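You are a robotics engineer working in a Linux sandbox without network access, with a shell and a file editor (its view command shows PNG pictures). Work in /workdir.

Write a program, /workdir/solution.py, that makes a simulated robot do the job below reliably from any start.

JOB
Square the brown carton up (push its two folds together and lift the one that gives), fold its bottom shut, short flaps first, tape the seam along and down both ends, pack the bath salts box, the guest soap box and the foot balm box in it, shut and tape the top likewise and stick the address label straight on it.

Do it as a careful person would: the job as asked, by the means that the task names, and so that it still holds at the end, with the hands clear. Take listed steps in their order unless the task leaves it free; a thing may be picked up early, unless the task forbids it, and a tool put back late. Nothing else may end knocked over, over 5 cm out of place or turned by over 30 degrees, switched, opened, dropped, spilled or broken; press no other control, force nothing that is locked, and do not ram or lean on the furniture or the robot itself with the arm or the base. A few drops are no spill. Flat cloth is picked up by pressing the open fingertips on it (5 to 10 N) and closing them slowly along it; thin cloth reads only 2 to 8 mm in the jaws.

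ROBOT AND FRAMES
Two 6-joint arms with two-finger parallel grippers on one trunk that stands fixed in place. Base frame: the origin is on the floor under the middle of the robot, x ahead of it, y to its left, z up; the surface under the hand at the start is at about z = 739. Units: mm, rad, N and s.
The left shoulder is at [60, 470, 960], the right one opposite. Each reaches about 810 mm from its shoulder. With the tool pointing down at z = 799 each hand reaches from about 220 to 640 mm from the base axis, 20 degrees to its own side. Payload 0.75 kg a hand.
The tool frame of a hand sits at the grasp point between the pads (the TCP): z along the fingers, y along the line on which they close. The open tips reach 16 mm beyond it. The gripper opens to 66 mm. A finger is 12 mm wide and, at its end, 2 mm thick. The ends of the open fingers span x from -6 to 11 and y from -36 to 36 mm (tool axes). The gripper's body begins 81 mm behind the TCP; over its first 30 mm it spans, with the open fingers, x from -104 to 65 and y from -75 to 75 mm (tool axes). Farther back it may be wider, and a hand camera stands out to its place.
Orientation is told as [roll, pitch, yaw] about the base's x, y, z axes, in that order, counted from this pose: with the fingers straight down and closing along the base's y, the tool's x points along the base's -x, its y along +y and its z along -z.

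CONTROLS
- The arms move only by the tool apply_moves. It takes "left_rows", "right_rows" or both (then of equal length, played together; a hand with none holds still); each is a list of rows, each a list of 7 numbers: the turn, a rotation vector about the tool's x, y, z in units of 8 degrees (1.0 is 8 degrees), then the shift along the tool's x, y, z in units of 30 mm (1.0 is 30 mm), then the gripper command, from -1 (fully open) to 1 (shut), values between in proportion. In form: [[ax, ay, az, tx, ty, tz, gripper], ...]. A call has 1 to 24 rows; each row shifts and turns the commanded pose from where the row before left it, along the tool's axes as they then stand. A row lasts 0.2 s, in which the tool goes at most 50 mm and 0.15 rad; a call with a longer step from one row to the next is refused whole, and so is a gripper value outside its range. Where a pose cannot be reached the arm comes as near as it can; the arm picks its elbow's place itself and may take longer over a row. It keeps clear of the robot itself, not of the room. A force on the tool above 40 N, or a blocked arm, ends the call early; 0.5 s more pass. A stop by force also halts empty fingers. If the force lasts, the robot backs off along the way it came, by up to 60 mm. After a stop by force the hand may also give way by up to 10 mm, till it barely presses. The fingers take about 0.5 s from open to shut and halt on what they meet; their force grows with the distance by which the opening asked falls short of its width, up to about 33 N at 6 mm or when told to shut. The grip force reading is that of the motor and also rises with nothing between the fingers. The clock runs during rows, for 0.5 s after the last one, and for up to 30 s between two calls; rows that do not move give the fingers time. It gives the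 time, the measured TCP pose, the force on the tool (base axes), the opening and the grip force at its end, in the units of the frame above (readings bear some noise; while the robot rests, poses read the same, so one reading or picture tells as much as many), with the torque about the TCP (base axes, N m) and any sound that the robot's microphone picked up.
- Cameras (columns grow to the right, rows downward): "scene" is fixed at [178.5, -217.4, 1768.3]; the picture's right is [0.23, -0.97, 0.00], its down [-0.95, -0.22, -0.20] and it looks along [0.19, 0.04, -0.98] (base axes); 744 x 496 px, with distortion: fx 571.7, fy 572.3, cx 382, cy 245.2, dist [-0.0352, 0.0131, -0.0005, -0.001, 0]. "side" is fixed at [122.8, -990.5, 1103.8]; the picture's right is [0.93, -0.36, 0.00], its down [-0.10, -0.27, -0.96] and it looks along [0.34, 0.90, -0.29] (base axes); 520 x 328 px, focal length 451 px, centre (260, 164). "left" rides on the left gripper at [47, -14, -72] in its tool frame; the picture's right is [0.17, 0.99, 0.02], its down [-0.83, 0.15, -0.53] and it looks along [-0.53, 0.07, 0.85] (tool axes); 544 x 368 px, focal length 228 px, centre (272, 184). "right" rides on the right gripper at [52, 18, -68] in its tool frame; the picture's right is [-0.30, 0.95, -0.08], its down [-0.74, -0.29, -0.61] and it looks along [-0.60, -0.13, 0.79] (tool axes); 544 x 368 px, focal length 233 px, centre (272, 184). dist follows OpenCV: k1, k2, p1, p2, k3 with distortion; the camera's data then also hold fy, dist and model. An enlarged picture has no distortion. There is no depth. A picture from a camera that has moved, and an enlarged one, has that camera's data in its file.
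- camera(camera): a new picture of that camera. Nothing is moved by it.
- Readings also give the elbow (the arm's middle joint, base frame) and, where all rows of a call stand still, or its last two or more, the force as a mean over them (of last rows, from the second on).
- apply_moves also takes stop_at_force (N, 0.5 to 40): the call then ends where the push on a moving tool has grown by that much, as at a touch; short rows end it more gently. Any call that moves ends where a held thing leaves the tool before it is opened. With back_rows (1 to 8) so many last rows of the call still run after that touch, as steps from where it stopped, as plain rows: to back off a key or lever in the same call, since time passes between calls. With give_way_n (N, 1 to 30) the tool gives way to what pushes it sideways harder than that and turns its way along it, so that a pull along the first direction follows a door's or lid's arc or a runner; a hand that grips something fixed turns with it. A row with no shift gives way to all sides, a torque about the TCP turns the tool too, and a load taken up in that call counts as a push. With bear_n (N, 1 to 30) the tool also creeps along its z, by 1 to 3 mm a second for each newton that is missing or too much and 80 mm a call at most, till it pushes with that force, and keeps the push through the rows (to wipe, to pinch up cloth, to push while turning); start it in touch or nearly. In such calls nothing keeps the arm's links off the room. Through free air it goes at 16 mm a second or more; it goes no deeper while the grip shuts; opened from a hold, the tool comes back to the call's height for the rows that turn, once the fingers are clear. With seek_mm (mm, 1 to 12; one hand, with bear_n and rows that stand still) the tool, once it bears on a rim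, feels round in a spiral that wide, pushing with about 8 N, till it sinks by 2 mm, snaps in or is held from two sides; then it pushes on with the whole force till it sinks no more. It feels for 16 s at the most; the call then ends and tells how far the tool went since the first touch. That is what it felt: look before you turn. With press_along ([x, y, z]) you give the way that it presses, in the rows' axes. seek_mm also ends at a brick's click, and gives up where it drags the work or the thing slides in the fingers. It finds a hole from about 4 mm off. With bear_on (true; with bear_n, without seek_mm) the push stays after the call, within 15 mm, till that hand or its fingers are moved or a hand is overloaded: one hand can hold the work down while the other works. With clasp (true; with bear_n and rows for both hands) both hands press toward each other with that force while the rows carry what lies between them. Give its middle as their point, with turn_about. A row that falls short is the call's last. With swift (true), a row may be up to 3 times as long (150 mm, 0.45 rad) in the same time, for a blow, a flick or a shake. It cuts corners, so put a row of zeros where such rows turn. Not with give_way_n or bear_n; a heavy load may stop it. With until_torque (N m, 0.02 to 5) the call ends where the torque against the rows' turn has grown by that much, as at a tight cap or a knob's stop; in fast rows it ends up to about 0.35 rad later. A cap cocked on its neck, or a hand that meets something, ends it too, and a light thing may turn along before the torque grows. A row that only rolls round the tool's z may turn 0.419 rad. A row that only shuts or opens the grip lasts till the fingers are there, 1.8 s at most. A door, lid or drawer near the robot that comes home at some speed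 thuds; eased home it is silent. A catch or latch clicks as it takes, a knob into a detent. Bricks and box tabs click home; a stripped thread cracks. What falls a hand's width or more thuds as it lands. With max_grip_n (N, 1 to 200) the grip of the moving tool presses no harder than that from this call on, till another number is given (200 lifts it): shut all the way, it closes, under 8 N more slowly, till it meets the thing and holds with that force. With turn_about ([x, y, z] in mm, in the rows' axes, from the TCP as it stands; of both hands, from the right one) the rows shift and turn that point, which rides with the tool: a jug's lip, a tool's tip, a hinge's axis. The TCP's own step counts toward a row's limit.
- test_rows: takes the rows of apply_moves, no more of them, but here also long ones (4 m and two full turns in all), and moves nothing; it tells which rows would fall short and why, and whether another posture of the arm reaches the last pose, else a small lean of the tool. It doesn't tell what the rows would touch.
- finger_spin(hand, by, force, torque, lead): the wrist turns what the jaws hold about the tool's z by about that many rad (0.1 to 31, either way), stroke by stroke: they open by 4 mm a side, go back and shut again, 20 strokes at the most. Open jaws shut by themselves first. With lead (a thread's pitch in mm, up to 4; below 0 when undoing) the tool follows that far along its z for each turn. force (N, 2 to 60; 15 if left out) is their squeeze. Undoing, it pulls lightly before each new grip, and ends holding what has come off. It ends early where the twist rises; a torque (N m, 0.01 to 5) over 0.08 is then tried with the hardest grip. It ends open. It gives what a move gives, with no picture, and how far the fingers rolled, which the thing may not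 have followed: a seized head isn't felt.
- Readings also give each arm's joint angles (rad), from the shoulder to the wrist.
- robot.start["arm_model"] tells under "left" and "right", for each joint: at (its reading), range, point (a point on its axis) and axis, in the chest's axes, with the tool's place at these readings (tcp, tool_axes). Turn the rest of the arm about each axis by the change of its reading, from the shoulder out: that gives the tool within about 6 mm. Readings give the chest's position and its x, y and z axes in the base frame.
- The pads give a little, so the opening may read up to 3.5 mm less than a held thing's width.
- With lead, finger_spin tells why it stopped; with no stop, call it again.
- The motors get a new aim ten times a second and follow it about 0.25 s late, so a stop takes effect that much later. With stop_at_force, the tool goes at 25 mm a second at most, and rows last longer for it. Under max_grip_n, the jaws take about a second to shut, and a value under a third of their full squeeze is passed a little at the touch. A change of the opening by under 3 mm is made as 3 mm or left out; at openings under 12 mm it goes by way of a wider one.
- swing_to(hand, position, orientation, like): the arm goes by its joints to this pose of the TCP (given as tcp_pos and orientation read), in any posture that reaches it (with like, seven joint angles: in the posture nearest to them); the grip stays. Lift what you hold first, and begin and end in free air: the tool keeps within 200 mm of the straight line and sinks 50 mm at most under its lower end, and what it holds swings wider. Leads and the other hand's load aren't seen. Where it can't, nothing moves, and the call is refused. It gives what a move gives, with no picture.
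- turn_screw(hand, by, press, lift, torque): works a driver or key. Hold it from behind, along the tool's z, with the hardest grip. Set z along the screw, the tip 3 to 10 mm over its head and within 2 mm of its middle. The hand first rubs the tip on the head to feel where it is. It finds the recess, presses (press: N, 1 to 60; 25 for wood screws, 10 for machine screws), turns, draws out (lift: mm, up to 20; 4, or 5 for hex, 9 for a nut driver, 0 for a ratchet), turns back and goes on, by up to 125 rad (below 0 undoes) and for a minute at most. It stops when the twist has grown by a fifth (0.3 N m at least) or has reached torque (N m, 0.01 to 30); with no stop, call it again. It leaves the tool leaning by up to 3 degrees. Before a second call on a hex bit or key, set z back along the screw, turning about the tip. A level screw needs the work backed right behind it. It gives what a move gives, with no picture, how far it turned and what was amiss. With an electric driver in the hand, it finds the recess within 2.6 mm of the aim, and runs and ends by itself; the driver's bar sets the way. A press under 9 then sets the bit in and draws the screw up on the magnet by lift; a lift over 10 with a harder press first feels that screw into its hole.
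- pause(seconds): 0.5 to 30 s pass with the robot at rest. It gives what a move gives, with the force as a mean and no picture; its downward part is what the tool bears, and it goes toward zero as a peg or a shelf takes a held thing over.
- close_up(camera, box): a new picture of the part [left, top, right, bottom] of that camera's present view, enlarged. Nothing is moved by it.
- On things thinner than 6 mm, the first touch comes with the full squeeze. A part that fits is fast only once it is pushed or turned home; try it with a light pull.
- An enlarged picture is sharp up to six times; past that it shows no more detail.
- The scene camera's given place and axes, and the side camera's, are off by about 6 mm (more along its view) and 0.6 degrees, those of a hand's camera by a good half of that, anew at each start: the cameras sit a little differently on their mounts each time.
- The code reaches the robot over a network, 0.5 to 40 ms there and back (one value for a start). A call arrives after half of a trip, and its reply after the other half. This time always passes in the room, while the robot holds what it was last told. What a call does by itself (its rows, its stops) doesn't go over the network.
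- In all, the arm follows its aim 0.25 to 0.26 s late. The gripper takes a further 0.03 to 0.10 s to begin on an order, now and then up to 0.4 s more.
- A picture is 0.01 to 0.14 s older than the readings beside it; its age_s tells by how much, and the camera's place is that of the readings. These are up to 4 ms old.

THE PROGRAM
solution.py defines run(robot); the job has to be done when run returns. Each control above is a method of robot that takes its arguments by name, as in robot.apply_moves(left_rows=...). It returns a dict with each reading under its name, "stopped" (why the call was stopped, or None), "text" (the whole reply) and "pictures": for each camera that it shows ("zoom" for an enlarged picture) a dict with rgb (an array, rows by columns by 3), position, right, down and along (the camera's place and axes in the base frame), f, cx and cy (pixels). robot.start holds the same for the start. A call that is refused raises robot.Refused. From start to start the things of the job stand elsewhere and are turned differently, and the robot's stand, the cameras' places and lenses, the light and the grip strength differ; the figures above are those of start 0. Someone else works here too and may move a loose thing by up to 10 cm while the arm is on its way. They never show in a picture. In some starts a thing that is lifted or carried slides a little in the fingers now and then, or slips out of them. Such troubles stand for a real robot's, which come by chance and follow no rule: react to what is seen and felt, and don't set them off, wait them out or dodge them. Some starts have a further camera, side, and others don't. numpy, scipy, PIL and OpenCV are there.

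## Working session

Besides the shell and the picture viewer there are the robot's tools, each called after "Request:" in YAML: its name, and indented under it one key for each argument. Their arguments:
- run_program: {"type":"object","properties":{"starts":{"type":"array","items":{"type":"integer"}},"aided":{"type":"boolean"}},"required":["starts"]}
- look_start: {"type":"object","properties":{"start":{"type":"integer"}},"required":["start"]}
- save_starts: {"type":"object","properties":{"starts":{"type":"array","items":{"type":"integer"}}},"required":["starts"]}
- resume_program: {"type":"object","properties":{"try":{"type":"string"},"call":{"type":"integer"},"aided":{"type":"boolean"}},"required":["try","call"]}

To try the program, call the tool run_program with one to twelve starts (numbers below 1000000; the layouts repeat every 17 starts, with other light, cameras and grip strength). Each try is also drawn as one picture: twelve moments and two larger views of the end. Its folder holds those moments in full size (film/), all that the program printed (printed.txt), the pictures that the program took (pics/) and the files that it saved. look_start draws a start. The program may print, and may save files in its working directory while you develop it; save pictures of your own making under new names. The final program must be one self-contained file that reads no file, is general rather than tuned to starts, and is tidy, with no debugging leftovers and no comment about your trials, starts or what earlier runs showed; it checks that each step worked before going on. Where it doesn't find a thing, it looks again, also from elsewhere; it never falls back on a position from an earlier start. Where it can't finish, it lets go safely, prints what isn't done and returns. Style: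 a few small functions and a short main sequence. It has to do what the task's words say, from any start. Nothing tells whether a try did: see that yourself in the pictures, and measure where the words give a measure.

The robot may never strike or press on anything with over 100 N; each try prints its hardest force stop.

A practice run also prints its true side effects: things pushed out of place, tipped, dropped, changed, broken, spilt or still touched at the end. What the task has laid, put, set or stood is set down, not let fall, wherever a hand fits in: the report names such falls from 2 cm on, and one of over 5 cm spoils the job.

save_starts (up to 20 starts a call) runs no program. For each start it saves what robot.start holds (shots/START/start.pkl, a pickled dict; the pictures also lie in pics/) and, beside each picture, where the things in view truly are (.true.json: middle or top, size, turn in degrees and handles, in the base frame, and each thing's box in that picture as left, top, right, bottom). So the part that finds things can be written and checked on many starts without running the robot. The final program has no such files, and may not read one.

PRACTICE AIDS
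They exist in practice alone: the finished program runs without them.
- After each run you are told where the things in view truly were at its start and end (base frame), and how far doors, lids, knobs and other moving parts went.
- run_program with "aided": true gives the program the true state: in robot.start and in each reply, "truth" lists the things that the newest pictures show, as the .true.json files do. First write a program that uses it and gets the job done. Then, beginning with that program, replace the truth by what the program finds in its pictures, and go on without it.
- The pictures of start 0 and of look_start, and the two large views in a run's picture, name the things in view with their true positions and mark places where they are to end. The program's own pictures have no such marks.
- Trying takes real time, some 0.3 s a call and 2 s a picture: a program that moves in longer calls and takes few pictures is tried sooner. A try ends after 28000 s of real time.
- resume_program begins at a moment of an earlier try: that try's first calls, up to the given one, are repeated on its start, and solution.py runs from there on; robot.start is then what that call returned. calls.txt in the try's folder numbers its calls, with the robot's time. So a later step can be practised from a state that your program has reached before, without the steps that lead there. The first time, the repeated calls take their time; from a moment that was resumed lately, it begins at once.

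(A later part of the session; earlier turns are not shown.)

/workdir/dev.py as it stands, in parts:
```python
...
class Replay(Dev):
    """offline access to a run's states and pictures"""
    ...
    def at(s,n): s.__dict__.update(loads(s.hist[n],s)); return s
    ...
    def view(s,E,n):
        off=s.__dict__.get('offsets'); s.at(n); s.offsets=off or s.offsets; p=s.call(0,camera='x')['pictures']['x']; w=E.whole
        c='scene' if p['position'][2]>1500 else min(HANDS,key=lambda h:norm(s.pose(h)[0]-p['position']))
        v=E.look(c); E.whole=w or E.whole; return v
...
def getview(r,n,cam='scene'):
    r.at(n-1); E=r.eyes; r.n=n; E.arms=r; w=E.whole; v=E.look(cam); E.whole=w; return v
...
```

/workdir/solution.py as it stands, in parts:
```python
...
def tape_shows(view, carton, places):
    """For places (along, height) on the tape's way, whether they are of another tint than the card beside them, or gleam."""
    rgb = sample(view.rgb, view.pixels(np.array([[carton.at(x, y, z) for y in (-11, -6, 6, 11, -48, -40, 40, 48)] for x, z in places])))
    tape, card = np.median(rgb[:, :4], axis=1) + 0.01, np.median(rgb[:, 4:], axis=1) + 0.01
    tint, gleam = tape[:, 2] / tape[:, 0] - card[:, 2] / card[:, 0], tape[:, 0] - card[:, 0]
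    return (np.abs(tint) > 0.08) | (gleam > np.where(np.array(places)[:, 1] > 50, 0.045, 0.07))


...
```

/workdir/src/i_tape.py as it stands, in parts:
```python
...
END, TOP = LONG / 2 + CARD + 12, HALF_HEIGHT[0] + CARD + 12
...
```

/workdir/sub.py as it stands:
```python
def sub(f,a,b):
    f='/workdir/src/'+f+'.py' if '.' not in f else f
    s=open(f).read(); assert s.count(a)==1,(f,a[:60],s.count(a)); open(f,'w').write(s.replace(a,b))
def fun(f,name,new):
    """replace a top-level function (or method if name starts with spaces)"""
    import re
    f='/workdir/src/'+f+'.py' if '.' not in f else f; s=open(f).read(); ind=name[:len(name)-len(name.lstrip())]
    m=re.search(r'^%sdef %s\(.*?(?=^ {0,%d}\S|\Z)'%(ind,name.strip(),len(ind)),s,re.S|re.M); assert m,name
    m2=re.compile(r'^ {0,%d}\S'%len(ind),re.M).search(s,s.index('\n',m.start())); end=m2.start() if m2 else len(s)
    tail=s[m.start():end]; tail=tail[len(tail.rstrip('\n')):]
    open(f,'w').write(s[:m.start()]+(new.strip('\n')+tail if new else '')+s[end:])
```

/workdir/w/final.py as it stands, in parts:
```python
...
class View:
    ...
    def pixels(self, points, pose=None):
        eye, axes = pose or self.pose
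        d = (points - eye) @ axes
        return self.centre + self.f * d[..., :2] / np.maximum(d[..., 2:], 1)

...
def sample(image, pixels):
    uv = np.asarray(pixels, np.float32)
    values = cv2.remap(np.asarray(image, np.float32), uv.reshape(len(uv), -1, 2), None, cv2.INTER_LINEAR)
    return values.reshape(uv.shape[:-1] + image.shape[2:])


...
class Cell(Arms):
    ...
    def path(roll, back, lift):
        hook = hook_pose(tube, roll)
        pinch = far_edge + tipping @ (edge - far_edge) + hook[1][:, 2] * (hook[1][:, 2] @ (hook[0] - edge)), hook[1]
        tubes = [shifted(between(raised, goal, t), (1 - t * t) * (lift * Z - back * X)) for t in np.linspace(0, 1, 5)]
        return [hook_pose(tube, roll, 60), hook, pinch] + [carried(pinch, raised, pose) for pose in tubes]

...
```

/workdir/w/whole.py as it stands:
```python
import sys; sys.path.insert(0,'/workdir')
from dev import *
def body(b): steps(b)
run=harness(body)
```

```bash
cd /workdir && cat > w/t32.py <<'E'
import sys; sys.path[:0]=['/workdir']
from dev import *
def lg(view,carton,places,ys=(-11, -6, 6, 11, -48, -40, 40, 48)):
    rgb = sample(view.rgb, view.pixels(np.array([[carton.at(x, y, z) for y in ys] for x, z in places])))
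    tape, card = np.median(rgb[:, :4], axis=1) + 0.01, np.sort(rgb[:, 4:], axis=1)[:, 2] + 0.01
    L=np.log(tape/card); return 100*np.ptp(L,axis=1),100*L[:,0]
np.set_printoptions(precision=0)
for d in sorted(glob.glob('/workdir/runs/12[05]_*')):
    if not os.path.exists(d+'/hist.pkl'): continue
    r=Replay(d); out=[]
    for l in open(d+'/log.txt'):
        m=re.match(r'\[(\d+)\] tape \[(.*)\]',l)
        if m and len(m[2].split())>10:
            n=int(m[1]); v=getview(r,n); a,b=lg(v,r.carton,[(x, TOP - 14) for x in range(-100, 101, 10)])
            if a.min()<20: print(d[-11:],'tape',a)
        m=re.match(r'\[(\d+)\] held \[[^\]]*\] ',l)
        if m and int(m[1]) in r.pics:
            n=int(m[1]); v=getview(r,n); r.at(n); a,b=lg(v,r.carton,[(x, TOP - 14) for x in range(0, 101, 10)])
            print(d[-11:],'bare',a,b)
E
python3 w/t32.py | head -50
```

```text
120_start36 bare [1. 1. 2. 2. 2. 1. 3. 3. 1. 1. 1.] [ 0. -1.  1.  1.  1. -0.  2.  1. -1. -0. -0.]
125_start53 bare [7. 5. 4. 4. 5. 4. 4. 1. 1. 0. 1.] [-9. -8. -6. -7. -7. -6. -5. -3. -3. -3. -1.]
125_start53 bare [2. 1. 1. 3. 2. 0. 2. 2. 2. 2. 1.] [-3. -3. -1. -1. -1. -1.  1. -0.  0.  2. -0.]
125_start56 bare [6. 6. 4. 5. 4. 4. 4. 2. 1. 0. 1.] [-9. -8. -5. -6. -5. -6. -4. -3. -3. -1. -1.]
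125_start62 bare [4. 3. 3. 4. 4. 2. 2. 1. 1. 0. 2.] [-9. -8. -5. -6. -6. -5. -3. -3. -3. -2. -0.]
125_start62 bare [1. 1. 2. 0. 1. 0. 2. 2. 1. 1. 1.] [-2. -3. -1. -1. -2. -0.  2.  2.  1.  0.  0.]
125_start63 bare [4. 4. 3. 3. 3. 2. 1. 1. 1. 2. 2.] [ -9.  -8.  -9. -10.  -8.  -6.  -5.  -2.  -2.  -1.  -0.]
125_start63 bare [0. 1. 1. 2. 1. 1. 1. 1. 2. 0. 2.] [-1. -2. -1. -1. -1.  0.  1.  0. -1. -1.  1.]
125_start64 bare [6. 5. 5. 4. 3. 2. 2. 1. 1. 1. 0.] [-5. -5. -3. -5. -3. -2. -3. -1. -0. -1.  0.]
125_start64 bare [1. 1. 2. 2. 2. 1. 2. 3. 1. 0. 1.] [-2. -1. -1. -1. -3. -0. -0.  1.  0.  1. -0.]
125_start65 bare [2. 1. 2. 2. 3. 2. 3. 3. 1. 1. 1.] [-2. -1. -2. -3. -4. -2. -3. -3. -2. -1. -3.]
125_start65 tape [25. 24. 20. 17. 16. 13. 10.  8.  7.  4.  5.  8. 12. 16. 17. 20. 26. 29. 31. 37. 40.]
125_start65 bare [2. 3. 1. 1. 1. 0. 1. 3. 1. 1. 1.] [ 1.  1. -1.  0.  0.  0.  0. -0. -1.  1.  0.]
125_start65 tape [ 7.  6.  6.  4.  3.  2.  5.  8. 10. 11. 17. 17. 20. 23. 27. 29. 34. 36. 41. 43. 47.]
125_start66 bare [2. 1. 2. 1. 3. 1. 1. 0. 2. 0. 2.] [-4. -3. -3. -4. -3. -3. -3. -1. -2. -2. -1.]
125_start66 bare [1. 1. 0. 2. 0. 0. 0. 0. 1. 0. 2.] [-2.  0. -1. -1.  1.  1.  1. -1. -1. -0. -2.]
125_start67 bare [4. 5. 3. 5. 3. 1. 1. 1. 1. 2. 1.] [-5. -6. -4. -5. -6. -4. -2. -1. -1. -1.  0.]
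125_start67 bare [2. 1. 0. 1. 1. 1. 1. 1. 1. 0. 2.] [-1. -1. -1. -0. -1. -1.  1.  0. -1. -1. -0.]
125_start68 bare [1. 2. 1. 2. 1. 1. 1. 1. 1. 0. 1.] [-4. -4. -3. -5. -5. -6. -4. -3. -2. -1. -1.]
125_start68 bare [2. 2. 2. 1. 2. 1. 1. 1. 1. 0. 0.] [ 2.  1.  2.  1.  1.  0.  0. -1.  0. -0. -2.]
125_start69 bare [4. 3. 3. 4. 3. 1. 2. 0. 1. 1. 1.] [-7. -7. -6. -7. -6. -5. -4. -3. -1. -2. -2.]
125_start69 bare [2. 1. 1. 0. 1. 0. 0. 0. 0. 0. 2.] [-1. -1.  1. -1. -1. -2. -0. -1. -0. -0. -1.]
125_start70 bare [4. 6. 3. 2. 2. 2. 1. 1. 1. 0. 0.] [ -9. -10.  -7.  -7.  -6.  -5.  -4.  -3.  -2.  -2.  -1.]
125_start70 bare [0. 1. 0. 1. 0. 0. 1. 1. 0. 1. 1.] [-2. -3. -2. -1. -1. -1.  0. -0.  0.  0.  1.]
125_start71 bare [2. 1. 2. 2. 2. 1. 1. 2. 2. 1. 1.] [-2. -2. -3. -6. -4. -5. -3. -5. -4. -4. -2.]
125_start71 bare [2. 2. 3. 2. 1. 1. 1. 1. 0. 0. 1.] [ 3.  1.  2. -0. -1. -1. -1. -4. -1. -1. -2.]
```

```bash
cd /workdir && python3 - <<'E'
from sub import *
sub('i_tape','''> 50, 0.045, 0.07)''','''> 50, 0.03, 0.07)''')
E
cp w/whole.py solution.py && export OMP_NUM_THREADS=1 && timeout 570 python3 dry.py 2>&1 | sed -E 's/(left feeder|left trunk|left j2|right trunk) -?[0-9]+ [^;]*;? ?//g' | cut -c1-250
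```

```text
0: t=941 calls=579 
1: t=906 calls=553 
2: t=933 calls=586 
3: t=862 calls=534 
4: t=903 calls=558 
5: t=869 calls=552 
6: t=941 calls=574 
7: t=916 calls=555 
8: t=882 calls=544 
9: t=885 calls=552 
10: t=877 calls=549 
11: t=969 calls=587 
12: t=864 calls=541 
13: t=875 calls=544 
14: t=950 calls=586 right leaflet -3 shove:100<slide_flat:120; 
15: t=890 calls=549 
16: t=866 calls=534 
```

Request:
run_program:
  starts: [84,85,86,87,88,89,90,91,92,93,74,76]
  aided: true

```text
start 84: the program ran to its end; ended at 1283 s after 622 calls; force stops 0; side effects: none; picture: runs/127_start84/film.png
truly, at the start (base frame, mm): brown carton middle [389.0, -88.0, 742.0], turned -74.0 degrees; bath salts box middle [418.0, 127.0, 759.0], turned 110.0 degrees; brown carton inside top [346.0, -100.0, 818.0], turned -74.0 degrees; guest soap box middle [495.0, 306.0, 754.0], turned 29.0 degrees; foot balm box middle [359.0, 322.0, 757.0], turned 111.0 degrees; address label middle [586.0, 53.0, 815.0], turned -78.0 degrees; brown carton left bottom flap middle [298.0, -77.0, 748.0], turned to 0.0 degrees (shut 90.0, open 0.0); brown carton front bottom flap middle [304.0, -112.0, 742.0], turned to 0.0 degrees (shut 90.0, open 0.0); brown carton left wall middle [380.0, -54.0, 748.0], turned to 2.0 degrees (shut 90.0, open 0.0); brown carton back bottom flap middle [344.0, -256.0, 751.0], turned to 0.0 degrees (shut 90.0, open 0.0); brown carton left top flap middle [462.0, -31.0, 748.0], turned to 0.0 degrees (shut 90.0, open 0.0); brown carton back wall middle [429.0, -232.0, 751.0], turned to 178.0 degrees (shut 90.0, open 0.0); brown carton front top flap middle [475.0, -64.0, 742.0], turned to 0.0 degrees (shut 90.0, open 0.0);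 brown carton right bottom flap middle [357.0, -289.0, 744.0], turned to -0.0 degrees (shut 90.0, open 0.0); brown carton right wall middle [439.0, -266.0, 744.0], turned to 2.0 degrees (shut 90.0, open 0.0); brown carton back top flap middle [515.0, -208.0, 751.0], turned to 0.0 degrees (shut 90.0, open 0.0)
truly, at the end (base frame, mm): brown carton middle [474.0, -111.0, 792.0], turned -52.0 degrees; bath salts box middle [424.0, -156.0, 796.0], turned 39.0 degrees; brown carton inside top [414.0, -159.0, 748.0], turned -52.0 degrees; guest soap box middle [419.0, -124.0, 760.0], turned 39.0 degrees; foot balm box middle [452.0, -166.0, 763.0], turned 39.0 degrees; address label middle [433.0, -142.0, 845.0], turned -142.0 degrees; red tape gun middle [477.0, -528.0, 769.0], turned -37.0 degrees
truly, parts that move: brown carton left bottom flap turns from 90 (shut) to 0 (open) degrees: 0 at the start, 0 to 147.9 on the way, 89.7 at the end; brown carton front bottom flap turns from 90 (shut) to 0 (open) degrees: 0 at the start, -0.1 to 90.3 on the way, 90 at the end; brown carton left wall turns from 90 (shut) to 0 (open) degrees: 2 at the start, 2 to 135 on the way, 89.3 at the end; brown carton back bottom flap turns from 90 (shut) to 0 (open) degrees: 0 at the start, -4.5 to 90.3 on the way, 90 at the end; brown carton left top flap turns from 90 (shut) to 0 (open) degrees: 0 at the start, 0 to 151.6 on the way, 90.9 at the end; brown carton back wall turns from 90 (shut) to 0 (open) degrees: 178 at the start, 45 to 178 on the way, 90.7 at the end; brown carton front top flap turns from 90 (shut) to 0 (open) degrees: 0 at the start, 0 to 90.4 on the way, 90.4 at the end; brown carton right bottom flap turns from 90 (shut) to 0 (open) degrees: -0 at the start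, -0.6 to 148.7 on the way, 89.7 at the end

start 85: the program ran to its end; ended at 1436 s after 673 calls; force stops 0; side effects: none; picture: runs/127_start85/film.png
truly, at the start (base frame, mm): brown carton middle [380.0, -240.0, 741.0], turned -55.0 degrees; bath salts box middle [356.0, 133.0, 757.0], turned 112.0 degrees; brown carton inside top [343.0, -265.0, 817.0], turned -55.0 degrees; guest soap box middle [286.0, -2.0, 753.0], turned -20.0 degrees; foot balm box middle [250.0, 121.0, 755.0], turned -87.0 degrees; address label middle [499.0, 56.0, 814.0], turned -52.0 degrees; brown carton back bottom flap middle [392.0, -414.0, 750.0], turned to 0.0 degrees (shut 90.0, open 0.0); brown carton back wall middle [465.0, -363.0, 750.0], turned to 178.0 degrees (shut 90.0, open 0.0); brown carton right bottom flap middle [416.0, -440.0, 743.0], turned to -0.0 degrees (shut 90.0, open 0.0); brown carton front bottom flap middle [307.0, -290.0, 741.0], turned to 0.0 degrees (shut 90.0, open 0.0); brown carton back top flap middle [538.0, -312.0, 750.0], turned to 0.0 degrees (shut 90.0, open 0.0); brown carton left bottom flap middle [290.0, -259.0, 747.0], turned to 0.0 degrees (shut 90.0, open 0.0); red tape gun middle [458.0, -566.0, 768.0], turned 3.0 degrees; brown carton left wall middle [360.0, -211.0, 747.0], turned to 2.0 degrees (shut 90.0, open 0.0); brown carton front top flap middle [453.0, -189.0, 741.0], turned to 0.0 degrees (shut 90.0, open 0.0); label feeder middle [519.0, 72.0, 776.0], turned -52.0 degrees
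truly, at the end (base frame, mm): brown carton middle [478.0, -96.0, 791.0], turned -51.0 degrees; bath salts box middle [428.0, -144.0, 793.0], turned -139.0 degrees; brown carton inside top [419.0, -144.0, 747.0], turned -51.0 degrees; guest soap box middle [426.0, -107.0, 759.0], turned -139.0 degrees; foot balm box middle [459.0, -151.0, 762.0], turned 43.0 degrees; address label middle [436.0, -133.0, 844.0], turned -141.0 degrees; red tape gun middle [453.0, -567.0, 768.0], turned 3.0 degrees
truly, parts that move: brown carton back bottom flap turns from 90 (shut) to 0 (open) degrees: 0 at the start, -4.1 to 90.4 on the way, 90 at the end; brown carton back wall turns from 90 (shut) to 0 (open) degrees: 178 at the start, 45 to 178 on the way, 92 at the end; brown carton right bottom flap turns from 90 (shut) to 0 (open) degrees: -0 at the start, -0 to 152 on the way, 89.7 at the end; brown carton front bottom flap turns from 90 (shut) to 0 (open) degrees: 0 at the start, -0.2 to 90.4 on the way, 90 at the end; brown carton back top flap turns from 90 (shut) to 0 (open) degrees: 0 at the start, -0.3 to 90.4 on the way, 90.3 at the end; brown carton left bottom flap turns from 90 (shut) to 0 (open) degrees: 0 at the start, 0 to 151.4 on the way, 89.7 at the end; brown carton left wall turns from 90 (shut) to 0 (open) degrees: 2 at the start, 2 to 135 on the way, 88 at the end; brown carton front top flap turns from 90 (shut) to 0 (open) degrees: 0 at the start, -0.1 to 90.4 on the way, 90.4 at the end

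start 86: the program ran to its end; ended at 1332 s after 647 calls; force stops 0; side effects: none; picture: runs/127_start86/film.png
truly, at the start (base frame, mm): brown carton middle [407.0, -114.0, 734.0], turned -80.0 degrees; bath salts box middle [464.0, 259.0, 751.0], turned -79.0 degrees; brown carton inside top [363.0, -122.0, 811.0], turned -80.0 degrees; guest soap box middle [323.0, 57.0, 746.0], turned 39.0 degrees; foot balm box middle [342.0, 286.0, 749.0], turned -147.0 degrees; address label middle [554.0, 130.0, 807.0], turned -88.0 degrees; brown carton left bottom flap middle [318.0, -94.0, 740.0], turned to 0.0 degrees (shut 90.0, open 0.0); brown carton front bottom flap middle [320.0, -129.0, 734.0], turned to 0.0 degrees (shut 90.0, open 0.0); brown carton left wall middle [401.0, -79.0, 740.0], turned to 2.0 degrees (shut 90.0, open 0.0); brown carton back bottom flap middle [345.0, -277.0, 743.0], turned to 0.0 degrees (shut 90.0, open 0.0); brown carton left top flap middle [485.0, -65.0, 740.0], turned to 0.0 degrees (shut 90.0, open 0.0); brown carton back wall middle [433.0, -262.0, 743.0], turned to 178.0 degrees (shut 90.0, open 0.0); brown carton front top flap middle [495.0, -99.0, 734.0], turned to 0.0 degrees (shut 90.0, open 0.0); brown carton right bottom flap middle [355.0, -311.0, 737.0], turned to -0.0 degrees (shut 90.0, open 0.0); brown carton right wall middle [439.0, -297.0, 737.0], turned to 2.0 degrees (shut 90.0, open 0.0); brown carton back top flap middle [520.0, -247.0, 743.0], turned to 0.0 degrees (shut 90.0, open 0.0)
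truly, at the end (base frame, mm): brown carton middle [481.0, -92.0, 785.0], turned -49.0 degrees; bath salts box middle [431.0, -142.0, 787.0], turned -138.0 degrees; brown carton inside top [423.0, -142.0, 740.0], turned -49.0 degrees; guest soap box middle [427.0, -106.0, 752.0], turned 42.0 degrees; foot balm box middle [460.0, -148.0, 755.0], turned -138.0 degrees; address label middle [443.0, -132.0, 837.0], turned -139.0 degrees; red tape gun middle [478.0, -503.0, 761.0], turned 20.0 degrees
truly, parts that move: brown carton left bottom flap turns from 90 (shut) to 0 (open) degrees: 0 at the start, 0 to 147.7 on the way, 89.7 at the end; brown carton front bottom flap turns from 90 (shut) to 0 (open) degrees: 0 at the start, -0.2 to 90.3 on the way, 90 at the end; brown carton left wall turns from 90 (shut) to 0 (open) degrees: 2 at the start, 2 to 135 on the way, 88.4 at the end; brown carton back bottom flap turns from 90 (shut) to 0 (open) degrees: 0 at the start, -3.6 to 90.3 on the way, 90 at the end; brown carton left top flap turns from 90 (shut) to 0 (open) degrees: 0 at the start, -0.8 to 148.9 on the way, 90 at the end; brown carton back wall turns from 90 (shut) to 0 (open) degrees: 178 at the start, 45 to 178 on the way, 91.6 at the end; brown carton front top flap turns from 90 (shut) to 0 (open) degrees: 0 at the start, -0.2 to 90.4 on the way, 90.3 at the end; brown carton right bottom flap turns from 90 (shut) to 0 (open) degrees: -0 at the start, -0.4 to 149.6 on the way, 89.7 at the end

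start 87: the program ran to its end; ended at 1385 s after 672 calls; force stops 0; side effects: none; picture: runs/127_start87/film.png
truly, at the start (base frame, mm): brown carton middle [388.0, -163.0, 735.0], turned -116.0 degrees; bath salts box middle [393.0, 194.0, 754.0], turned -69.0 degrees; brown carton inside top [348.0, -144.0, 812.0], turned -116.0 degrees; guest soap box middle [313.0, 55.0, 749.0], turned -91.0 degrees; foot balm box middle [472.0, 31.0, 752.0], turned -77.0 degrees; address label middle [580.0, 77.0, 808.0], turned -99.0 degrees; brown carton left bottom flap middle [327.0, -94.0, 741.0], turned to 0.0 degrees (shut 90.0, open 0.0); brown carton front bottom flap middle [308.0, -124.0, 735.0], turned to 0.0 degrees (shut 90.0, open 0.0); brown carton left wall middle [403.0, -131.0, 741.0], turned to 2.0 degrees (shut 90.0, open 0.0); brown carton back bottom flap middle [243.0, -260.0, 744.0], turned to 0.0 degrees (shut 90.0, open 0.0); brown carton back wall middle [324.0, -298.0, 744.0], turned to 178.0 degrees (shut 90.0, open 0.0); label feeder middle [605.0, 73.0, 771.0], turned -99.0 degrees; brown carton right bottom flap middle [232.0, -293.0, 737.0], turned to -0.0 degrees (shut 90.0, open 0.0); brown carton left top flap middle [480.0, -168.0, 741.0], turned to 0.0 degrees (shut 90.0, open 0.0); brown carton front top flap middle [468.0, -201.0, 735.0], turned to 0.0 degrees (shut 90.0, open 0.0); brown carton back top flap middle [404.0, -336.0, 744.0], turned to 0.0 degrees (shut 90.0, open 0.0)
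truly, at the end (base frame, mm): brown carton middle [475.0, -106.0, 785.0], turned -54.0 degrees; bath salts box middle [422.0, -150.0, 795.0], turned -142.0 degrees; brown carton inside top [413.0, -151.0, 741.0], turned -54.0 degrees; guest soap box middle [420.0, -119.0, 755.0], turned 36.0 degrees; foot balm box middle [452.0, -160.0, 758.0], turned -142.0 degrees; address label middle [434.0, -137.0, 838.0], turned -144.0 degrees; red tape gun middle [364.0, -540.0, 762.0], turned 29.0 degrees
truly, parts that move: brown carton left bottom flap turns from 90 (shut) to 0 (open) degrees: 0 at the start, 0 to 149.6 on the way, 89.7 at the end; brown carton front bottom flap turns from 90 (shut) to 0 (open) degrees: 0 at the start, -0.1 to 90.3 on the way, 90 at the end; brown carton left wall turns from 90 (shut) to 0 (open) degrees: 2 at the start, 2 to 135 on the way, 87.9 at the end; brown carton back bottom flap turns from 90 (shut) to 0 (open) degrees: 0 at the start, -4.1 to 90.3 on the way, 90 at the end; brown carton back wall turns from 90 (shut) to 0 (open) degrees: 178 at the start, 45 to 178 on the way, 92.1 at the end; brown carton right bottom flap turns from 90 (shut) to 0 (open) degrees: -0 at the start, -0.4 to 148.8 on the way, 89.7 at the end; brown carton left top flap turns from 90 (shut) to 0 (open) degrees: 0 at the start, -0.3 to 151.2 on the way, 90.6 at the end; brown carton front top flap turns from 90 (shut) to 0 (open) degrees: 0 at the start, -0.3 to 90.4 on the way, 90.4 at the end

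start 88: the program ran to its end; ended at 1325 s after 641 calls; force stops 0; side effects: none; picture: runs/127_start88/film.png
truly, at the start (base frame, mm): brown carton middle [444.0, -147.0, 742.0], turned -68.0 degrees; bath salts box middle [385.0, 63.0, 761.0], turned -149.0 degrees; brown carton inside top [402.0, -164.0, 819.0], turned -68.0 degrees; guest soap box middle [384.0, 227.0, 756.0], turned -3.0 degrees; foot balm box middle [259.0, 169.0, 759.0], turned -47.0 degrees; address label middle [525.0, 125.0, 815.0], turned -76.0 degrees; brown carton left bottom flap middle [352.0, -146.0, 749.0], turned to 0.0 degrees (shut 90.0, open 0.0); brown carton front bottom flap middle [361.0, -180.0, 742.0], turned to 0.0 degrees (shut 90.0, open 0.0); brown carton left wall middle [431.0, -115.0, 749.0], turned to 2.0 degrees (shut 90.0, open 0.0); brown carton back bottom flap middle [417.0, -319.0, 751.0], turned to 0.0 degrees (shut 90.0, open 0.0); brown carton left top flap middle [509.0, -83.0, 749.0], turned to 0.0 degrees (shut 90.0, open 0.0); brown carton back wall middle [499.0, -286.0, 751.0], turned to 178.0 degrees (shut 90.0, open 0.0); brown carton front top flap middle [526.0, -114.0, 742.0], turned to 0.0 degrees (shut 90.0, open 0.0); brown carton right bottom flap middle [433.0, -351.0, 745.0], turned to -0.0 degrees (shut 90.0, open 0.0); label feeder middle [550.0, 131.0, 778.0], turned -76.0 degrees; brown carton right wall middle [512.0, -319.0, 745.0], turned to 2.0 degrees (shut 90.0, open 0.0)
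truly, at the end (base frame, mm): brown carton middle [473.0, -90.0, 793.0], turned -47.0 degrees; bath salts box middle [424.0, -139.0, 803.0], turned -135.0 degrees; brown carton inside top [416.0, -142.0, 748.0], turned -47.0 degrees; guest soap box middle [419.0, -108.0, 762.0], turned -136.0 degrees; foot balm box middle [454.0, -147.0, 765.0], turned -135.0 degrees; address label middle [432.0, -123.0, 845.0], turned -138.0 degrees; red tape gun middle [572.0, -535.0, 769.0], turned -19.0 degrees
truly, parts that move: brown carton left bottom flap turns from 90 (shut) to 0 (open) degrees: 0 at the start, -1.2 to 150.6 on the way, 89.7 at the end; brown carton front bottom flap turns from 90 (shut) to 0 (open) degrees: 0 at the start, -0.1 to 90.3 on the way, 90 at the end; brown carton left wall turns from 90 (shut) to 0 (open) degrees: 2 at the start, 2 to 135 on the way, 87.4 at the end; brown carton back bottom flap turns from 90 (shut) to 0 (open) degrees: 0 at the start, -3.6 to 90.4 on the way, 90 at the end; brown carton left top flap turns from 90 (shut) to 0 (open) degrees: 0 at the start, -1.1 to 151.6 on the way, 90.8 at the end; brown carton back wall turns from 90 (shut) to 0 (open) degrees: 178 at the start, 45 to 178 on the way, 92.6 at the end; brown carton front top flap turns from 90 (shut) to 0 (open) degrees: 0 at the start, -0.5 to 90.3 on the way, 90.3 at the end; brown carton right bottom flap turns from 90 (shut) to 0 (open) degrees: -0 at the start, -0 to 153.5 on the way, 89.7 at the end

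start 89: the program ran to its end; ended at 1286 s after 639 calls; force stops 0; side effects: none; picture: runs/127_start89/film.png
truly, at the start (base frame, mm): bath salts box middle [356.0, 174.0, 763.0], turned -98.0 degrees; brown carton inside top [448.0, -141.0, 820.0], turned -125.0 degrees; guest soap box middle [463.0, 300.0, 758.0], turned 178.0 degrees; foot balm box middle [367.0, 39.0, 761.0], turned -101.0 degrees; address label middle [503.0, 50.0, 817.0], turned -100.0 degrees; brown carton back bottom flap middle [325.0, -238.0, 752.0], turned to 0.0 degrees (shut 90.0, open 0.0); brown carton front bottom flap middle [412.0, -115.0, 743.0], turned to 0.0 degrees (shut 90.0, open 0.0); brown carton right bottom flap middle [308.0, -269.0, 746.0], turned to -0.0 degrees (shut 90.0, open 0.0); brown carton left bottom flap middle [435.0, -89.0, 750.0], turned to 0.0 degrees (shut 90.0, open 0.0); brown carton back wall middle [398.0, -289.0, 752.0], turned to 178.0 degrees (shut 90.0, open 0.0); brown carton right wall middle [378.0, -318.0, 746.0], turned to 2.0 degrees (shut 90.0, open 0.0); brown carton left wall middle [505.0, -138.0, 750.0], turned to 2.0 degrees (shut 90.0, open 0.0); label feeder middle [529.0, 46.0, 779.0], turned -100.0 degrees; brown carton back top flap middle [470.0, -340.0, 752.0], turned to 0.0 degrees (shut 90.0, open 0.0); brown carton front top flap middle [557.0, -218.0, 743.0], turned to 0.0 degrees (shut 90.0, open 0.0); brown carton right top flap middle [447.0, -367.0, 746.0], turned to -0.0 degrees (shut 90.0, open 0.0)
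truly, at the end (base frame, mm): brown carton middle [465.0, -114.0, 794.0], turned -53.0 degrees; bath salts box middle [414.0, -159.0, 805.0], turned -141.0 degrees; brown carton inside top [404.0, -161.0, 749.0], turned -53.0 degrees; guest soap box middle [412.0, -123.0, 764.0], turned 38.0 degrees; foot balm box middle [442.0, -171.0, 767.0], turned -141.0 degrees; address label middle [425.0, -146.0, 846.0], turned -143.0 degrees; red tape gun middle [441.0, -542.0, 770.0], turned -44.0 degrees
truly, parts that move: brown carton back bottom flap turns from 90 (shut) to 0 (open) degrees: 0 at the start, -3.4 to 90.3 on the way, 90 at the end; brown carton front bottom flap turns from 90 (shut) to 0 (open) degrees: 0 at the start, -0.1 to 90.3 on the way, 90 at the end; brown carton right bottom flap turns from 90 (shut) to 0 (open) degrees: -0 at the start, -0.3 to 148.2 on the way, 89.7 at the end; brown carton left bottom flap turns from 90 (shut) to 0 (open) degrees: 0 at the start, 0 to 147.8 on the way, 89.7 at the end; brown carton back wall turns from 90 (shut) to 0 (open) degrees: 178 at the start, 45 to 178 on the way, 91.9 at the end; brown carton right wall turns from 90 (shut) to 0 (open) degrees: 2 at the start, 2 to 135 on the way, 88.1 at the end; brown carton left wall turns from 90 (shut) to 0 (open) degrees: 2 at the start, 2 to 135 on the way, 88.1 at the end; brown carton back top flap turns from 90 (shut) to 0 (open) degrees: 0 at the start, -0.4 to 90.3 on the way, 90.2 at the end

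start 90: the program ran to its end; ended at 291 s after 181 calls; force stops 1, the hardest at 40 N; side effects: none; picture: runs/127_start90/film.png
truly, at the start (base frame, mm): bath salts box middle [459.0, 61.0, 754.0], turned 167.0 degrees; brown carton inside top [457.0, -166.0, 812.0], turned -89.0 degrees; guest soap box middle [629.0, 199.0, 749.0], turned -11.0 degrees; foot balm box middle [427.0, 206.0, 752.0], turned 76.0 degrees; address label middle [619.0, 83.0, 809.0], turned -107.0 degrees; brown carton front bottom flap middle [413.0, -167.0, 736.0], turned to 0.0 degrees (shut 90.0, open 0.0); brown carton left bottom flap middle [416.0, -132.0, 742.0], turned to 0.0 degrees (shut 90.0, open 0.0); brown carton back bottom flap middle [417.0, -317.0, 745.0], turned to 0.0 degrees (shut 90.0, open 0.0); brown carton left wall middle [501.0, -130.0, 742.0], turned to 2.0 degrees (shut 90.0, open 0.0); brown carton right bottom flap middle [421.0, -352.0, 738.0], turned to -0.0 degrees (shut 90.0, open 0.0); brown carton back wall middle [505.0, -315.0, 745.0], turned to 178.0 degrees (shut 90.0, open 0.0); brown carton right wall middle [506.0, -350.0, 738.0], turned to 2.0 degrees (shut 90.0, open 0.0); brown carton left top flap middle [586.0, -128.0, 742.0], turned to 0.0 degrees (shut 90.0, open 0.0); brown carton front top flap middle [591.0, -163.0, 736.0], turned to 0.0 degrees (shut 90.0, open 0.0); brown carton back top flap middle [594.0, -313.0, 745.0], turned to 0.0 degrees (shut 90.0, open 0.0); brown carton right top flap middle [591.0, -348.0, 738.0], turned to -0.0 degrees (shut 90.0, open 0.0)
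truly, at the end (base frame, mm): brown carton middle [525.0, -158.0, 736.0], turned -114.0 degrees; bath salts box middle [459.0, 61.0, 754.0], turned 167.0 degrees; brown carton inside top [484.0, -140.0, 812.0], turned -114.0 degrees; guest soap box middle [629.0, 199.0, 749.0], turned -11.0 degrees; foot balm box middle [427.0, 206.0, 752.0], turned 76.0 degrees; address label middle [619.0, 83.0, 809.0], turned -107.0 degrees; brown carton left bottom flap middle [461.0, -92.0, 742.0], turned to 0.0 degrees (shut 90.0, open 0.0); brown carton front bottom flap middle [444.0, -122.0, 736.0], turned to -0.0 degrees (shut 90.0, open 0.0); brown carton left wall middle [539.0, -126.0, 742.0], turned to 2.0 degrees (shut 90.0, open 0.0); brown carton back bottom flap middle [383.0, -259.0, 745.0], turned to 0.0 degrees (shut 90.0, open 0.0); brown carton left top flap middle [617.0, -160.0, 742.0], turned to 0.0 degrees (shut 90.0, open 0.0); brown carton front top flap middle [606.0, -194.0, 736.0], turned to 0.0 degrees (shut 90.0, open 0.0); label feeder middle [643.0, 75.0, 771.0], turned -107.0 degrees; brown carton back wall middle [464.0, -295.0, 745.0], turned to 178.0 degrees (shut 90.0, open 0.0); brown carton right bottom flap middle [372.0, -293.0, 738.0], turned to -0.0 degrees (shut 90.0, open 0.0); brown carton right wall middle [450.0, -327.0, 738.0], turned to 2.0 degrees (shut 90.0, open 0.0)
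truly, parts that move: brown carton front bottom flap turns from 90 (shut) to 0 (open) degrees: 0 at the start, 0 to 0 on the way, -0 at the end; brown carton left bottom flap turns from 90 (shut) to 0 (open) degrees: 0 at the start, 0 to 0 on the way, 0 at the end; brown carton back bottom flap turns from 90 (shut) to 0 (open) degrees: 0 at the start, 0 to 0 on the way, 0 at the end; brown carton left wall turns from 90 (shut) to 0 (open) degrees: 2 at the start, 2 to 2 on the way, 2 at the end; brown carton right bottom flap turns from 90 (shut) to 0 (open) degrees: -0 at the start, -0 to -0 on the way, -0 at the end; brown carton back wall turns from 90 (shut) to 0 (open) degrees: 178 at the start, 178 to 178 on the way, 178 at the end; brown carton right wall turns from 90 (shut) to 0 (open) degrees: 2 at the start, 2 to 2 on the way, 2 at the end; brown carton left top flap turns from 90 (shut) to 0 (open) degrees: 0 at the start, 0 to 0 on the way, 0 at the end

start 91: the program ran to its end; ended at 573 s after 286 calls; force stops 0; side effects: gift carton back bottom is still touched; gift carton front bottom is still touched; picture: runs/127_start91/film.png
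truly, at the start (base frame, mm): brown carton middle [452.0, -114.0, 748.0], turned -101.0 degrees; bath salts box middle [458.0, 103.0, 766.0], turned 2.0 degrees; brown carton inside top [408.0, -105.0, 825.0], turned -101.0 degrees; guest soap box middle [444.0, 351.0, 761.0], turned 78.0 degrees; foot balm box middle [525.0, 187.0, 764.0], turned 13.0 degrees; address label middle [653.0, 134.0, 822.0], turned -60.0 degrees; brown carton front bottom flap middle [365.0, -96.0, 748.0], turned to 0.0 degrees (shut 90.0, open 0.0); brown carton left bottom flap middle [376.0, -63.0, 755.0], turned to 0.0 degrees (shut 90.0, open 0.0); brown carton back bottom flap middle [335.0, -243.0, 757.0], turned to 0.0 degrees (shut 90.0, open 0.0); brown carton left wall middle [459.0, -79.0, 755.0], turned to 2.0 degrees (shut 90.0, open 0.0); brown carton back wall middle [422.0, -261.0, 757.0], turned to 178.0 degrees (shut 90.0, open 0.0); brown carton left top flap middle [542.0, -96.0, 755.0], turned to 0.0 degrees (shut 90.0, open 0.0); brown carton front top flap middle [539.0, -132.0, 748.0], turned to 0.0 degrees (shut 90.0, open 0.0); brown carton back top flap middle [509.0, -278.0, 757.0], turned to 0.0 degrees (shut 90.0, open 0.0); label feeder middle [676.0, 147.0, 784.0], turned -60.0 degrees
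truly, at the end (base frame, mm): brown carton middle [338.0, -215.0, 873.0], turned -53.0 degrees; bath salts box middle [458.0, 103.0, 766.0], turned 2.0 degrees; brown carton inside top [399.0, -168.0, 918.0], turned -53.0 degrees; guest soap box middle [444.0, 351.0, 761.0], turned 78.0 degrees; foot balm box middle [525.0, 187.0, 764.0], turned 13.0 degrees; address label middle [653.0, 134.0, 822.0], turned -60.0 degrees; brown carton left bottom flap middle [355.0, -112.0, 920.0], turned to 90.0 degrees (shut 90.0, open 0.0); brown carton left wall middle [333.0, -81.0, 873.0], turned to 88.1 degrees (shut 90.0, open 0.0); brown carton front bottom flap middle [368.0, -191.0, 924.0], turned to 90.3 degrees (shut 90.0, open 0.0); brown carton back bottom flap middle [432.0, -148.0, 924.0], turned to 90.3 degrees (shut 90.0, open 0.0); brown carton back wall middle [463.0, -125.0, 873.0], turned to 91.9 degrees (shut 90.0, open 0.0); brown carton left top flap middle [333.0, -81.0, 788.0], turned to -0.1 degrees (shut 90.0, open 0.0); brown carton right bottom flap middle [446.0, -228.0, 920.0], turned to 90.0 degrees (shut 90.0, open 0.0); brown carton front top flap middle [339.0, -215.0, 784.0], turned to 0.4 degrees (shut 90.0, open 0.0); brown carton back top flap middle [463.0, -126.0, 785.0], turned to 1.7 degrees (shut 90.0, open 0.0); brown carton right wall middle [468.0, -259.0, 874.0], turned to 88.1 degrees (shut 90.0, open 0.0)
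truly, parts that move: brown carton front bottom flap turns from 90 (shut) to 0 (open) degrees: 0 at the start, -0.1 to 90.3 on the way, 90.3 at the end; brown carton left bottom flap turns from 90 (shut) to 0 (open) degrees: 0 at the start, 0 to 146.6 on the way, 90 at the end; brown carton back bottom flap turns from 90 (shut) to 0 (open) degrees: 0 at the start, -3.8 to 90.3 on the way, 90.3 at the end; brown carton left wall turns from 90 (shut) to 0 (open) degrees: 2 at the start, 2 to 135 on the way, 88.1 at the end; brown carton back wall turns from 90 (shut) to 0 (open) degrees: 178 at the start, 45 to 178 on the way, 91.9 at the end; brown carton left top flap turns from 90 (shut) to 0 (open) degrees: 0 at the start, -0.1 to 0 on the way, -0.1 at the end; brown carton front top flap turns from 90 (shut) to 0 (open) degrees: 0 at the start, -0.3 to 3.8 on the way, 0.4 at the end; brown carton back top flap turns from 90 (shut) to 0 (open) degrees: 0 at the start, 0 to 4.1 on the way, 1.7 at the end

start 92: the program ran to its end; ended at 1705 s after 833 calls; force stops 1, the hardest at 40 N; side effects: none; picture: runs/127_start92/film.png
truly, at the start (base frame, mm): brown carton middle [434.0, -194.0, 733.0], turned -83.0 degrees; bath salts box middle [392.0, 104.0, 750.0], turned -117.0 degrees; brown carton inside top [390.0, -200.0, 810.0], turned -83.0 degrees; guest soap box middle [255.0, 130.0, 745.0], turned 160.0 degrees; foot balm box middle [461.0, 235.0, 748.0], turned 50.0 degrees; address label middle [550.0, 89.0, 806.0], turned -101.0 degrees; brown carton left bottom flap middle [346.0, -170.0, 739.0], turned to 0.0 degrees (shut 90.0, open 0.0); brown carton left wall middle [430.0, -160.0, 739.0], turned to 2.0 degrees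 (shut 90.0, open 0.0); brown carton front bottom flap middle [346.0, -205.0, 733.0], turned to 0.0 degrees (shut 90.0, open 0.0); brown carton left top flap middle [514.0, -149.0, 739.0], turned to 0.0 degrees (shut 90.0, open 0.0); brown carton front top flap middle [522.0, -184.0, 733.0], turned to 0.0 degrees (shut 90.0, open 0.0); brown carton back bottom flap middle [364.0, -354.0, 742.0], turned to 0.0 degrees (shut 90.0, open 0.0); brown carton back wall middle [453.0, -343.0, 742.0], turned to 178.0 degrees (shut 90.0, open 0.0); brown carton right bottom flap middle [372.0, -388.0, 735.0], turned to -0.0 degrees (shut 90.0, open 0.0); brown carton right wall middle [457.0, -378.0, 735.0], turned to 2.0 degrees (shut 90.0, open 0.0); brown carton back top flap middle [541.0, -332.0, 742.0], turned to 0.0 degrees (shut 90.0, open 0.0)
truly, at the end (base frame, mm): brown carton middle [488.0, -103.0, 783.0], turned -52.0 degrees; bath salts box middle [428.0, -150.0, 787.0], turned -141.0 degrees; brown carton inside top [427.0, -150.0, 739.0], turned -52.0 degrees; guest soap box middle [429.0, -113.0, 752.0], turned 38.0 degrees; foot balm box middle [461.0, -156.0, 754.0], turned 39.0 degrees; address label middle [446.0, -135.0, 836.0], turned -143.0 degrees
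truly, parts that move: brown carton left bottom flap turns from 90 (shut) to 0 (open) degrees: 0 at the start, -0.2 to 151.3 on the way, 89.7 at the end; brown carton left wall turns from 90 (shut) to 0 (open) degrees: 2 at the start, 2 to 135 on the way, 89 at the end; brown carton front bottom flap turns from 90 (shut) to 0 (open) degrees: 0 at the start, -0.1 to 90.4 on the way, 90 at the end; brown carton left top flap turns from 90 (shut) to 0 (open) degrees: 0 at the start, -0.8 to 152.9 on the way, 91.8 at the end; brown carton front top flap turns from 90 (shut) to 0 (open) degrees: 0 at the start, -0.1 to 90.4 on the way, 90.4 at the end; brown carton back bottom flap turns from 90 (shut) to 0 (open) degrees: 0 at the start, -4.4 to 90.4 on the way, 90 at the end; brown carton back wall turns from 90 (shut) to 0 (open) degrees: 178 at the start, 45 to 178 on the way, 91 at the end; brown carton right bottom flap turns from 90 (shut) to 0 (open) degrees: -0 at the start, -0.2 to 149.7 on the way, 89.7 at the end

start 93: the program ran to its end; ended at 1798 s after 930 calls; force stops 0; side effects: none; picture: runs/127_start93/film.png
truly, at the start (base frame, mm): brown carton middle [495.0, -66.0, 741.0], turned -76.0 degrees; bath salts box middle [458.0, 141.0, 758.0], turned -160.0 degrees; brown carton inside top [451.0, -77.0, 818.0], turned -76.0 degrees; guest soap box middle [328.0, 153.0, 754.0], turned -63.0 degrees; foot balm box middle [361.0, 325.0, 756.0], turned 5.0 degrees; address label middle [503.0, 329.0, 814.0], turned -91.0 degrees; brown carton left bottom flap middle [404.0, -53.0, 747.0], turned to 0.0 degrees (shut 90.0, open 0.0); brown carton front bottom flap middle [408.0, -88.0, 741.0], turned to 0.0 degrees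 (shut 90.0, open 0.0); label feeder middle [529.0, 328.0, 777.0], turned -91.0 degrees; brown carton left wall middle [486.0, -32.0, 747.0], turned to 2.0 degrees (shut 90.0, open 0.0); brown carton back bottom flap middle [445.0, -233.0, 750.0], turned to 0.0 degrees (shut 90.0, open 0.0); brown carton right bottom flap middle [457.0, -266.0, 744.0], turned to -0.0 degrees (shut 90.0, open 0.0); brown carton back wall middle [531.0, -212.0, 750.0], turned to 178.0 degrees (shut 90.0, open 0.0); brown carton left top flap middle [569.0, -11.0, 747.0], turned to 0.0 degrees (shut 90.0, open 0.0); brown carton front top flap middle [581.0, -45.0, 741.0], turned to 0.0 degrees (shut 90.0, open 0.0); brown carton right wall middle [540.0, -246.0, 744.0], turned to 2.0 degrees (shut 90.0, open 0.0)
truly, at the end (base frame, mm): brown carton middle [479.0, -87.0, 792.0], turned -52.0 degrees; bath salts box middle [427.0, -135.0, 796.0], turned 41.0 degrees; brown carton inside top [419.0, -135.0, 747.0], turned -52.0 degrees; guest soap box middle [425.0, -100.0, 760.0], turned -140.0 degrees; foot balm box middle [458.0, -140.0, 762.0], turned 41.0 degrees; address label middle [437.0, -124.0, 844.0], turned -142.0 degrees
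truly, parts that move: brown carton left bottom flap turns from 90 (shut) to 0 (open) degrees: 0 at the start, -0.1 to 153.4 on the way, 89.7 at the end; brown carton front bottom flap turns from 90 (shut) to 0 (open) degrees: 0 at the start, -0.1 to 90.4 on the way, 90 at the end; brown carton left wall turns from 90 (shut) to 0 (open) degrees: 2 at the start, 2 to 135 on the way, 87.5 at the end; brown carton back bottom flap turns from 90 (shut) to 0 (open) degrees: 0 at the start, -4 to 90.4 on the way, 90 at the end; brown carton right bottom flap turns from 90 (shut) to 0 (open) degrees: -0 at the start, -0 to 150.4 on the way, 89.7 at the end; brown carton back wall turns from 90 (shut) to 0 (open) degrees: 178 at the start, 45 to 178 on the way, 92.5 at the end; brown carton left top flap turns from 90 (shut) to 0 (open) degrees: 0 at the start, -1 to 152.2 on the way, 91.4 at the end; brown carton front top flap turns from 90 (shut) to 0 (open) degrees: 0 at the start, -0.2 to 90.4 on the way, 90.4 at the end

start 74: the program ran to its end; ended at 1352 s after 644 calls; force stops 0; side effects: none; picture: runs/127_start74/film.png
truly, at the start (base frame, mm): brown carton middle [452.0, -114.0, 748.0], turned -101.0 degrees; bath salts box middle [458.0, 103.0, 766.0], turned 2.0 degrees; brown carton inside top [408.0, -105.0, 825.0], turned -101.0 degrees; guest soap box middle [444.0, 351.0, 761.0], turned 78.0 degrees; foot balm box middle [525.0, 187.0, 764.0], turned 13.0 degrees; address label middle [653.0, 134.0, 822.0], turned -60.0 degrees; brown carton left bottom flap middle [376.0, -63.0, 755.0], turned to 0.0 degrees (shut 90.0, open 0.0); brown carton front bottom flap middle [365.0, -96.0, 748.0], turned to 0.0 degrees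 (shut 90.0, open 0.0); brown carton back bottom flap middle [335.0, -243.0, 757.0], turned to 0.0 degrees (shut 90.0, open 0.0); brown carton left wall middle [459.0, -79.0, 755.0], turned to 2.0 degrees (shut 90.0, open 0.0); brown carton back wall middle [422.0, -261.0, 757.0], turned to 178.0 degrees (shut 90.0, open 0.0); brown carton left top flap middle [542.0, -96.0, 755.0], turned to 0.0 degrees (shut 90.0, open 0.0); brown carton front top flap middle [539.0, -132.0, 748.0], turned to 0.0 degrees (shut 90.0, open 0.0); label feeder middle [676.0, 147.0, 784.0], turned -60.0 degrees
truly, at the end (base frame, mm): brown carton middle [462.0, -114.0, 799.0], turned -52.0 degrees; bath salts box middle [411.0, -164.0, 803.0], turned 40.0 degrees; brown carton inside top [402.0, -162.0, 754.0], turned -52.0 degrees; guest soap box middle [408.0, -126.0, 767.0], turned 38.0 degrees; foot balm box middle [443.0, -169.0, 770.0], turned 40.0 degrees; address label middle [421.0, -149.0, 851.0], turned -143.0 degrees
truly, parts that move: brown carton left bottom flap turns from 90 (shut) to 0 (open) degrees: 0 at the start, 0 to 146.4 on the way, 89.7 at the end; brown carton front bottom flap turns from 90 (shut) to 0 (open) degrees: 0 at the start, -0.1 to 90.3 on the way, 90 at the end; brown carton back bottom flap turns from 90 (shut) to 0 (open) degrees: 0 at the start, -3.5 to 90.3 on the way, 90 at the end; brown carton left wall turns from 90 (shut) to 0 (open) degrees: 2 at the start, 2 to 135 on the way, 88.1 at the end; brown carton back wall turns from 90 (shut) to 0 (open) degrees: 178 at the start, 45 to 178 on the way, 91.9 at the end; brown carton left top flap turns from 90 (shut) to 0 (open) degrees: 0 at the start, -0.1 to 148.2 on the way, 90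 at the end; brown carton front top flap turns from 90 (shut) to 0 (open) degrees: 0 at the start, -0.9 to 90.3 on the way, 90.3 at the end; brown carton back top flap turns from 90 (shut) to 0 (open) degrees: 0 at the start, 0 to 90.3 on the way, 90.2 at the end

start 76: the program ran to its end; ended at 1283 s after 640 calls; force stops 1, the hardest at 40 N; side effects: none; picture: runs/127_start76/film.png
truly, at the start (base frame, mm): brown carton middle [495.0, -66.0, 741.0], turned -76.0 degrees; bath salts box middle [458.0, 141.0, 758.0], turned -160.0 degrees; brown carton inside top [451.0, -77.0, 818.0], turned -76.0 degrees; guest soap box middle [328.0, 153.0, 754.0], turned -63.0 degrees; foot balm box middle [361.0, 325.0, 756.0], turned 5.0 degrees; address label middle [503.0, 329.0, 814.0], turned -91.0 degrees; brown carton left bottom flap middle [404.0, -53.0, 747.0], turned to 0.0 degrees (shut 90.0, open 0.0); brown carton front bottom flap middle [408.0, -88.0, 741.0], turned to 0.0 degrees (shut 90.0, open 0.0); brown carton left wall middle [486.0, -32.0, 747.0], turned to 2.0 degrees (shut 90.0, open 0.0); label feeder middle [529.0, 328.0, 777.0], turned -91.0 degrees; brown carton back bottom flap middle [445.0, -233.0, 750.0], turned to 0.0 degrees (shut 90.0, open 0.0); brown carton left top flap middle [569.0, -11.0, 747.0], turned to 0.0 degrees (shut 90.0, open 0.0); brown carton back wall middle [531.0, -212.0, 750.0], turned to 178.0 degrees (shut 90.0, open 0.0); brown carton right bottom flap middle [457.0, -266.0, 744.0], turned to -0.0 degrees (shut 90.0, open 0.0); brown carton front top flap middle [581.0, -45.0, 741.0], turned to 0.0 degrees (shut 90.0, open 0.0); brown carton right wall middle [540.0, -246.0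, 744.0], turned to 2.0 degrees (shut 90.0, open 0.0)
truly, at the end (base frame, mm): brown carton middle [480.0, -114.0, 792.0], turned -50.0 degrees; bath salts box middle [427.0, -161.0, 795.0], turned -139.0 degrees; brown carton inside top [422.0, -163.0, 747.0], turned -50.0 degrees; guest soap box middle [424.0, -127.0, 760.0], turned -140.0 degrees; foot balm box middle [457.0, -168.0, 762.0], turned 41.0 degrees; address label middle [436.0, -148.0, 844.0], turned -140.0 degrees
truly, parts that move: brown carton left bottom flap turns from 90 (shut) to 0 (open) degrees: 0 at the start, 0 to 149.7 on the way, 89.7 at the end; brown carton front bottom flap turns from 90 (shut) to 0 (open) degrees: 0 at the start, -0.1 to 90.4 on the way, 90 at the end; brown carton left wall turns from 90 (shut) to 0 (open) degrees: 2 at the start, 2 to 135 on the way, 89.2 at the end; brown carton back bottom flap turns from 90 (shut) to 0 (open) degrees: 0 at the start, -4.6 to 90.4 on the way, 90 at the end; brown carton left top flap turns from 90 (shut) to 0 (open) degrees: 0 at the start, -0.3 to 150.9 on the way, 90.5 at the end; brown carton back wall turns from 90 (shut) to 0 (open) degrees: 178 at the start, 45 to 178 on the way, 90.8 at the end; brown carton right bottom flap turns from 90 (shut) to 0 (open) degrees: -0 at the start, -0.5 to 152.2 on the way, 89.7 at the end; brown carton front top flap turns from 90 (shut) to 0 (open) degrees: 0 at the start, -0.7 to 90.4 on the way, 90.3 at the end
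```

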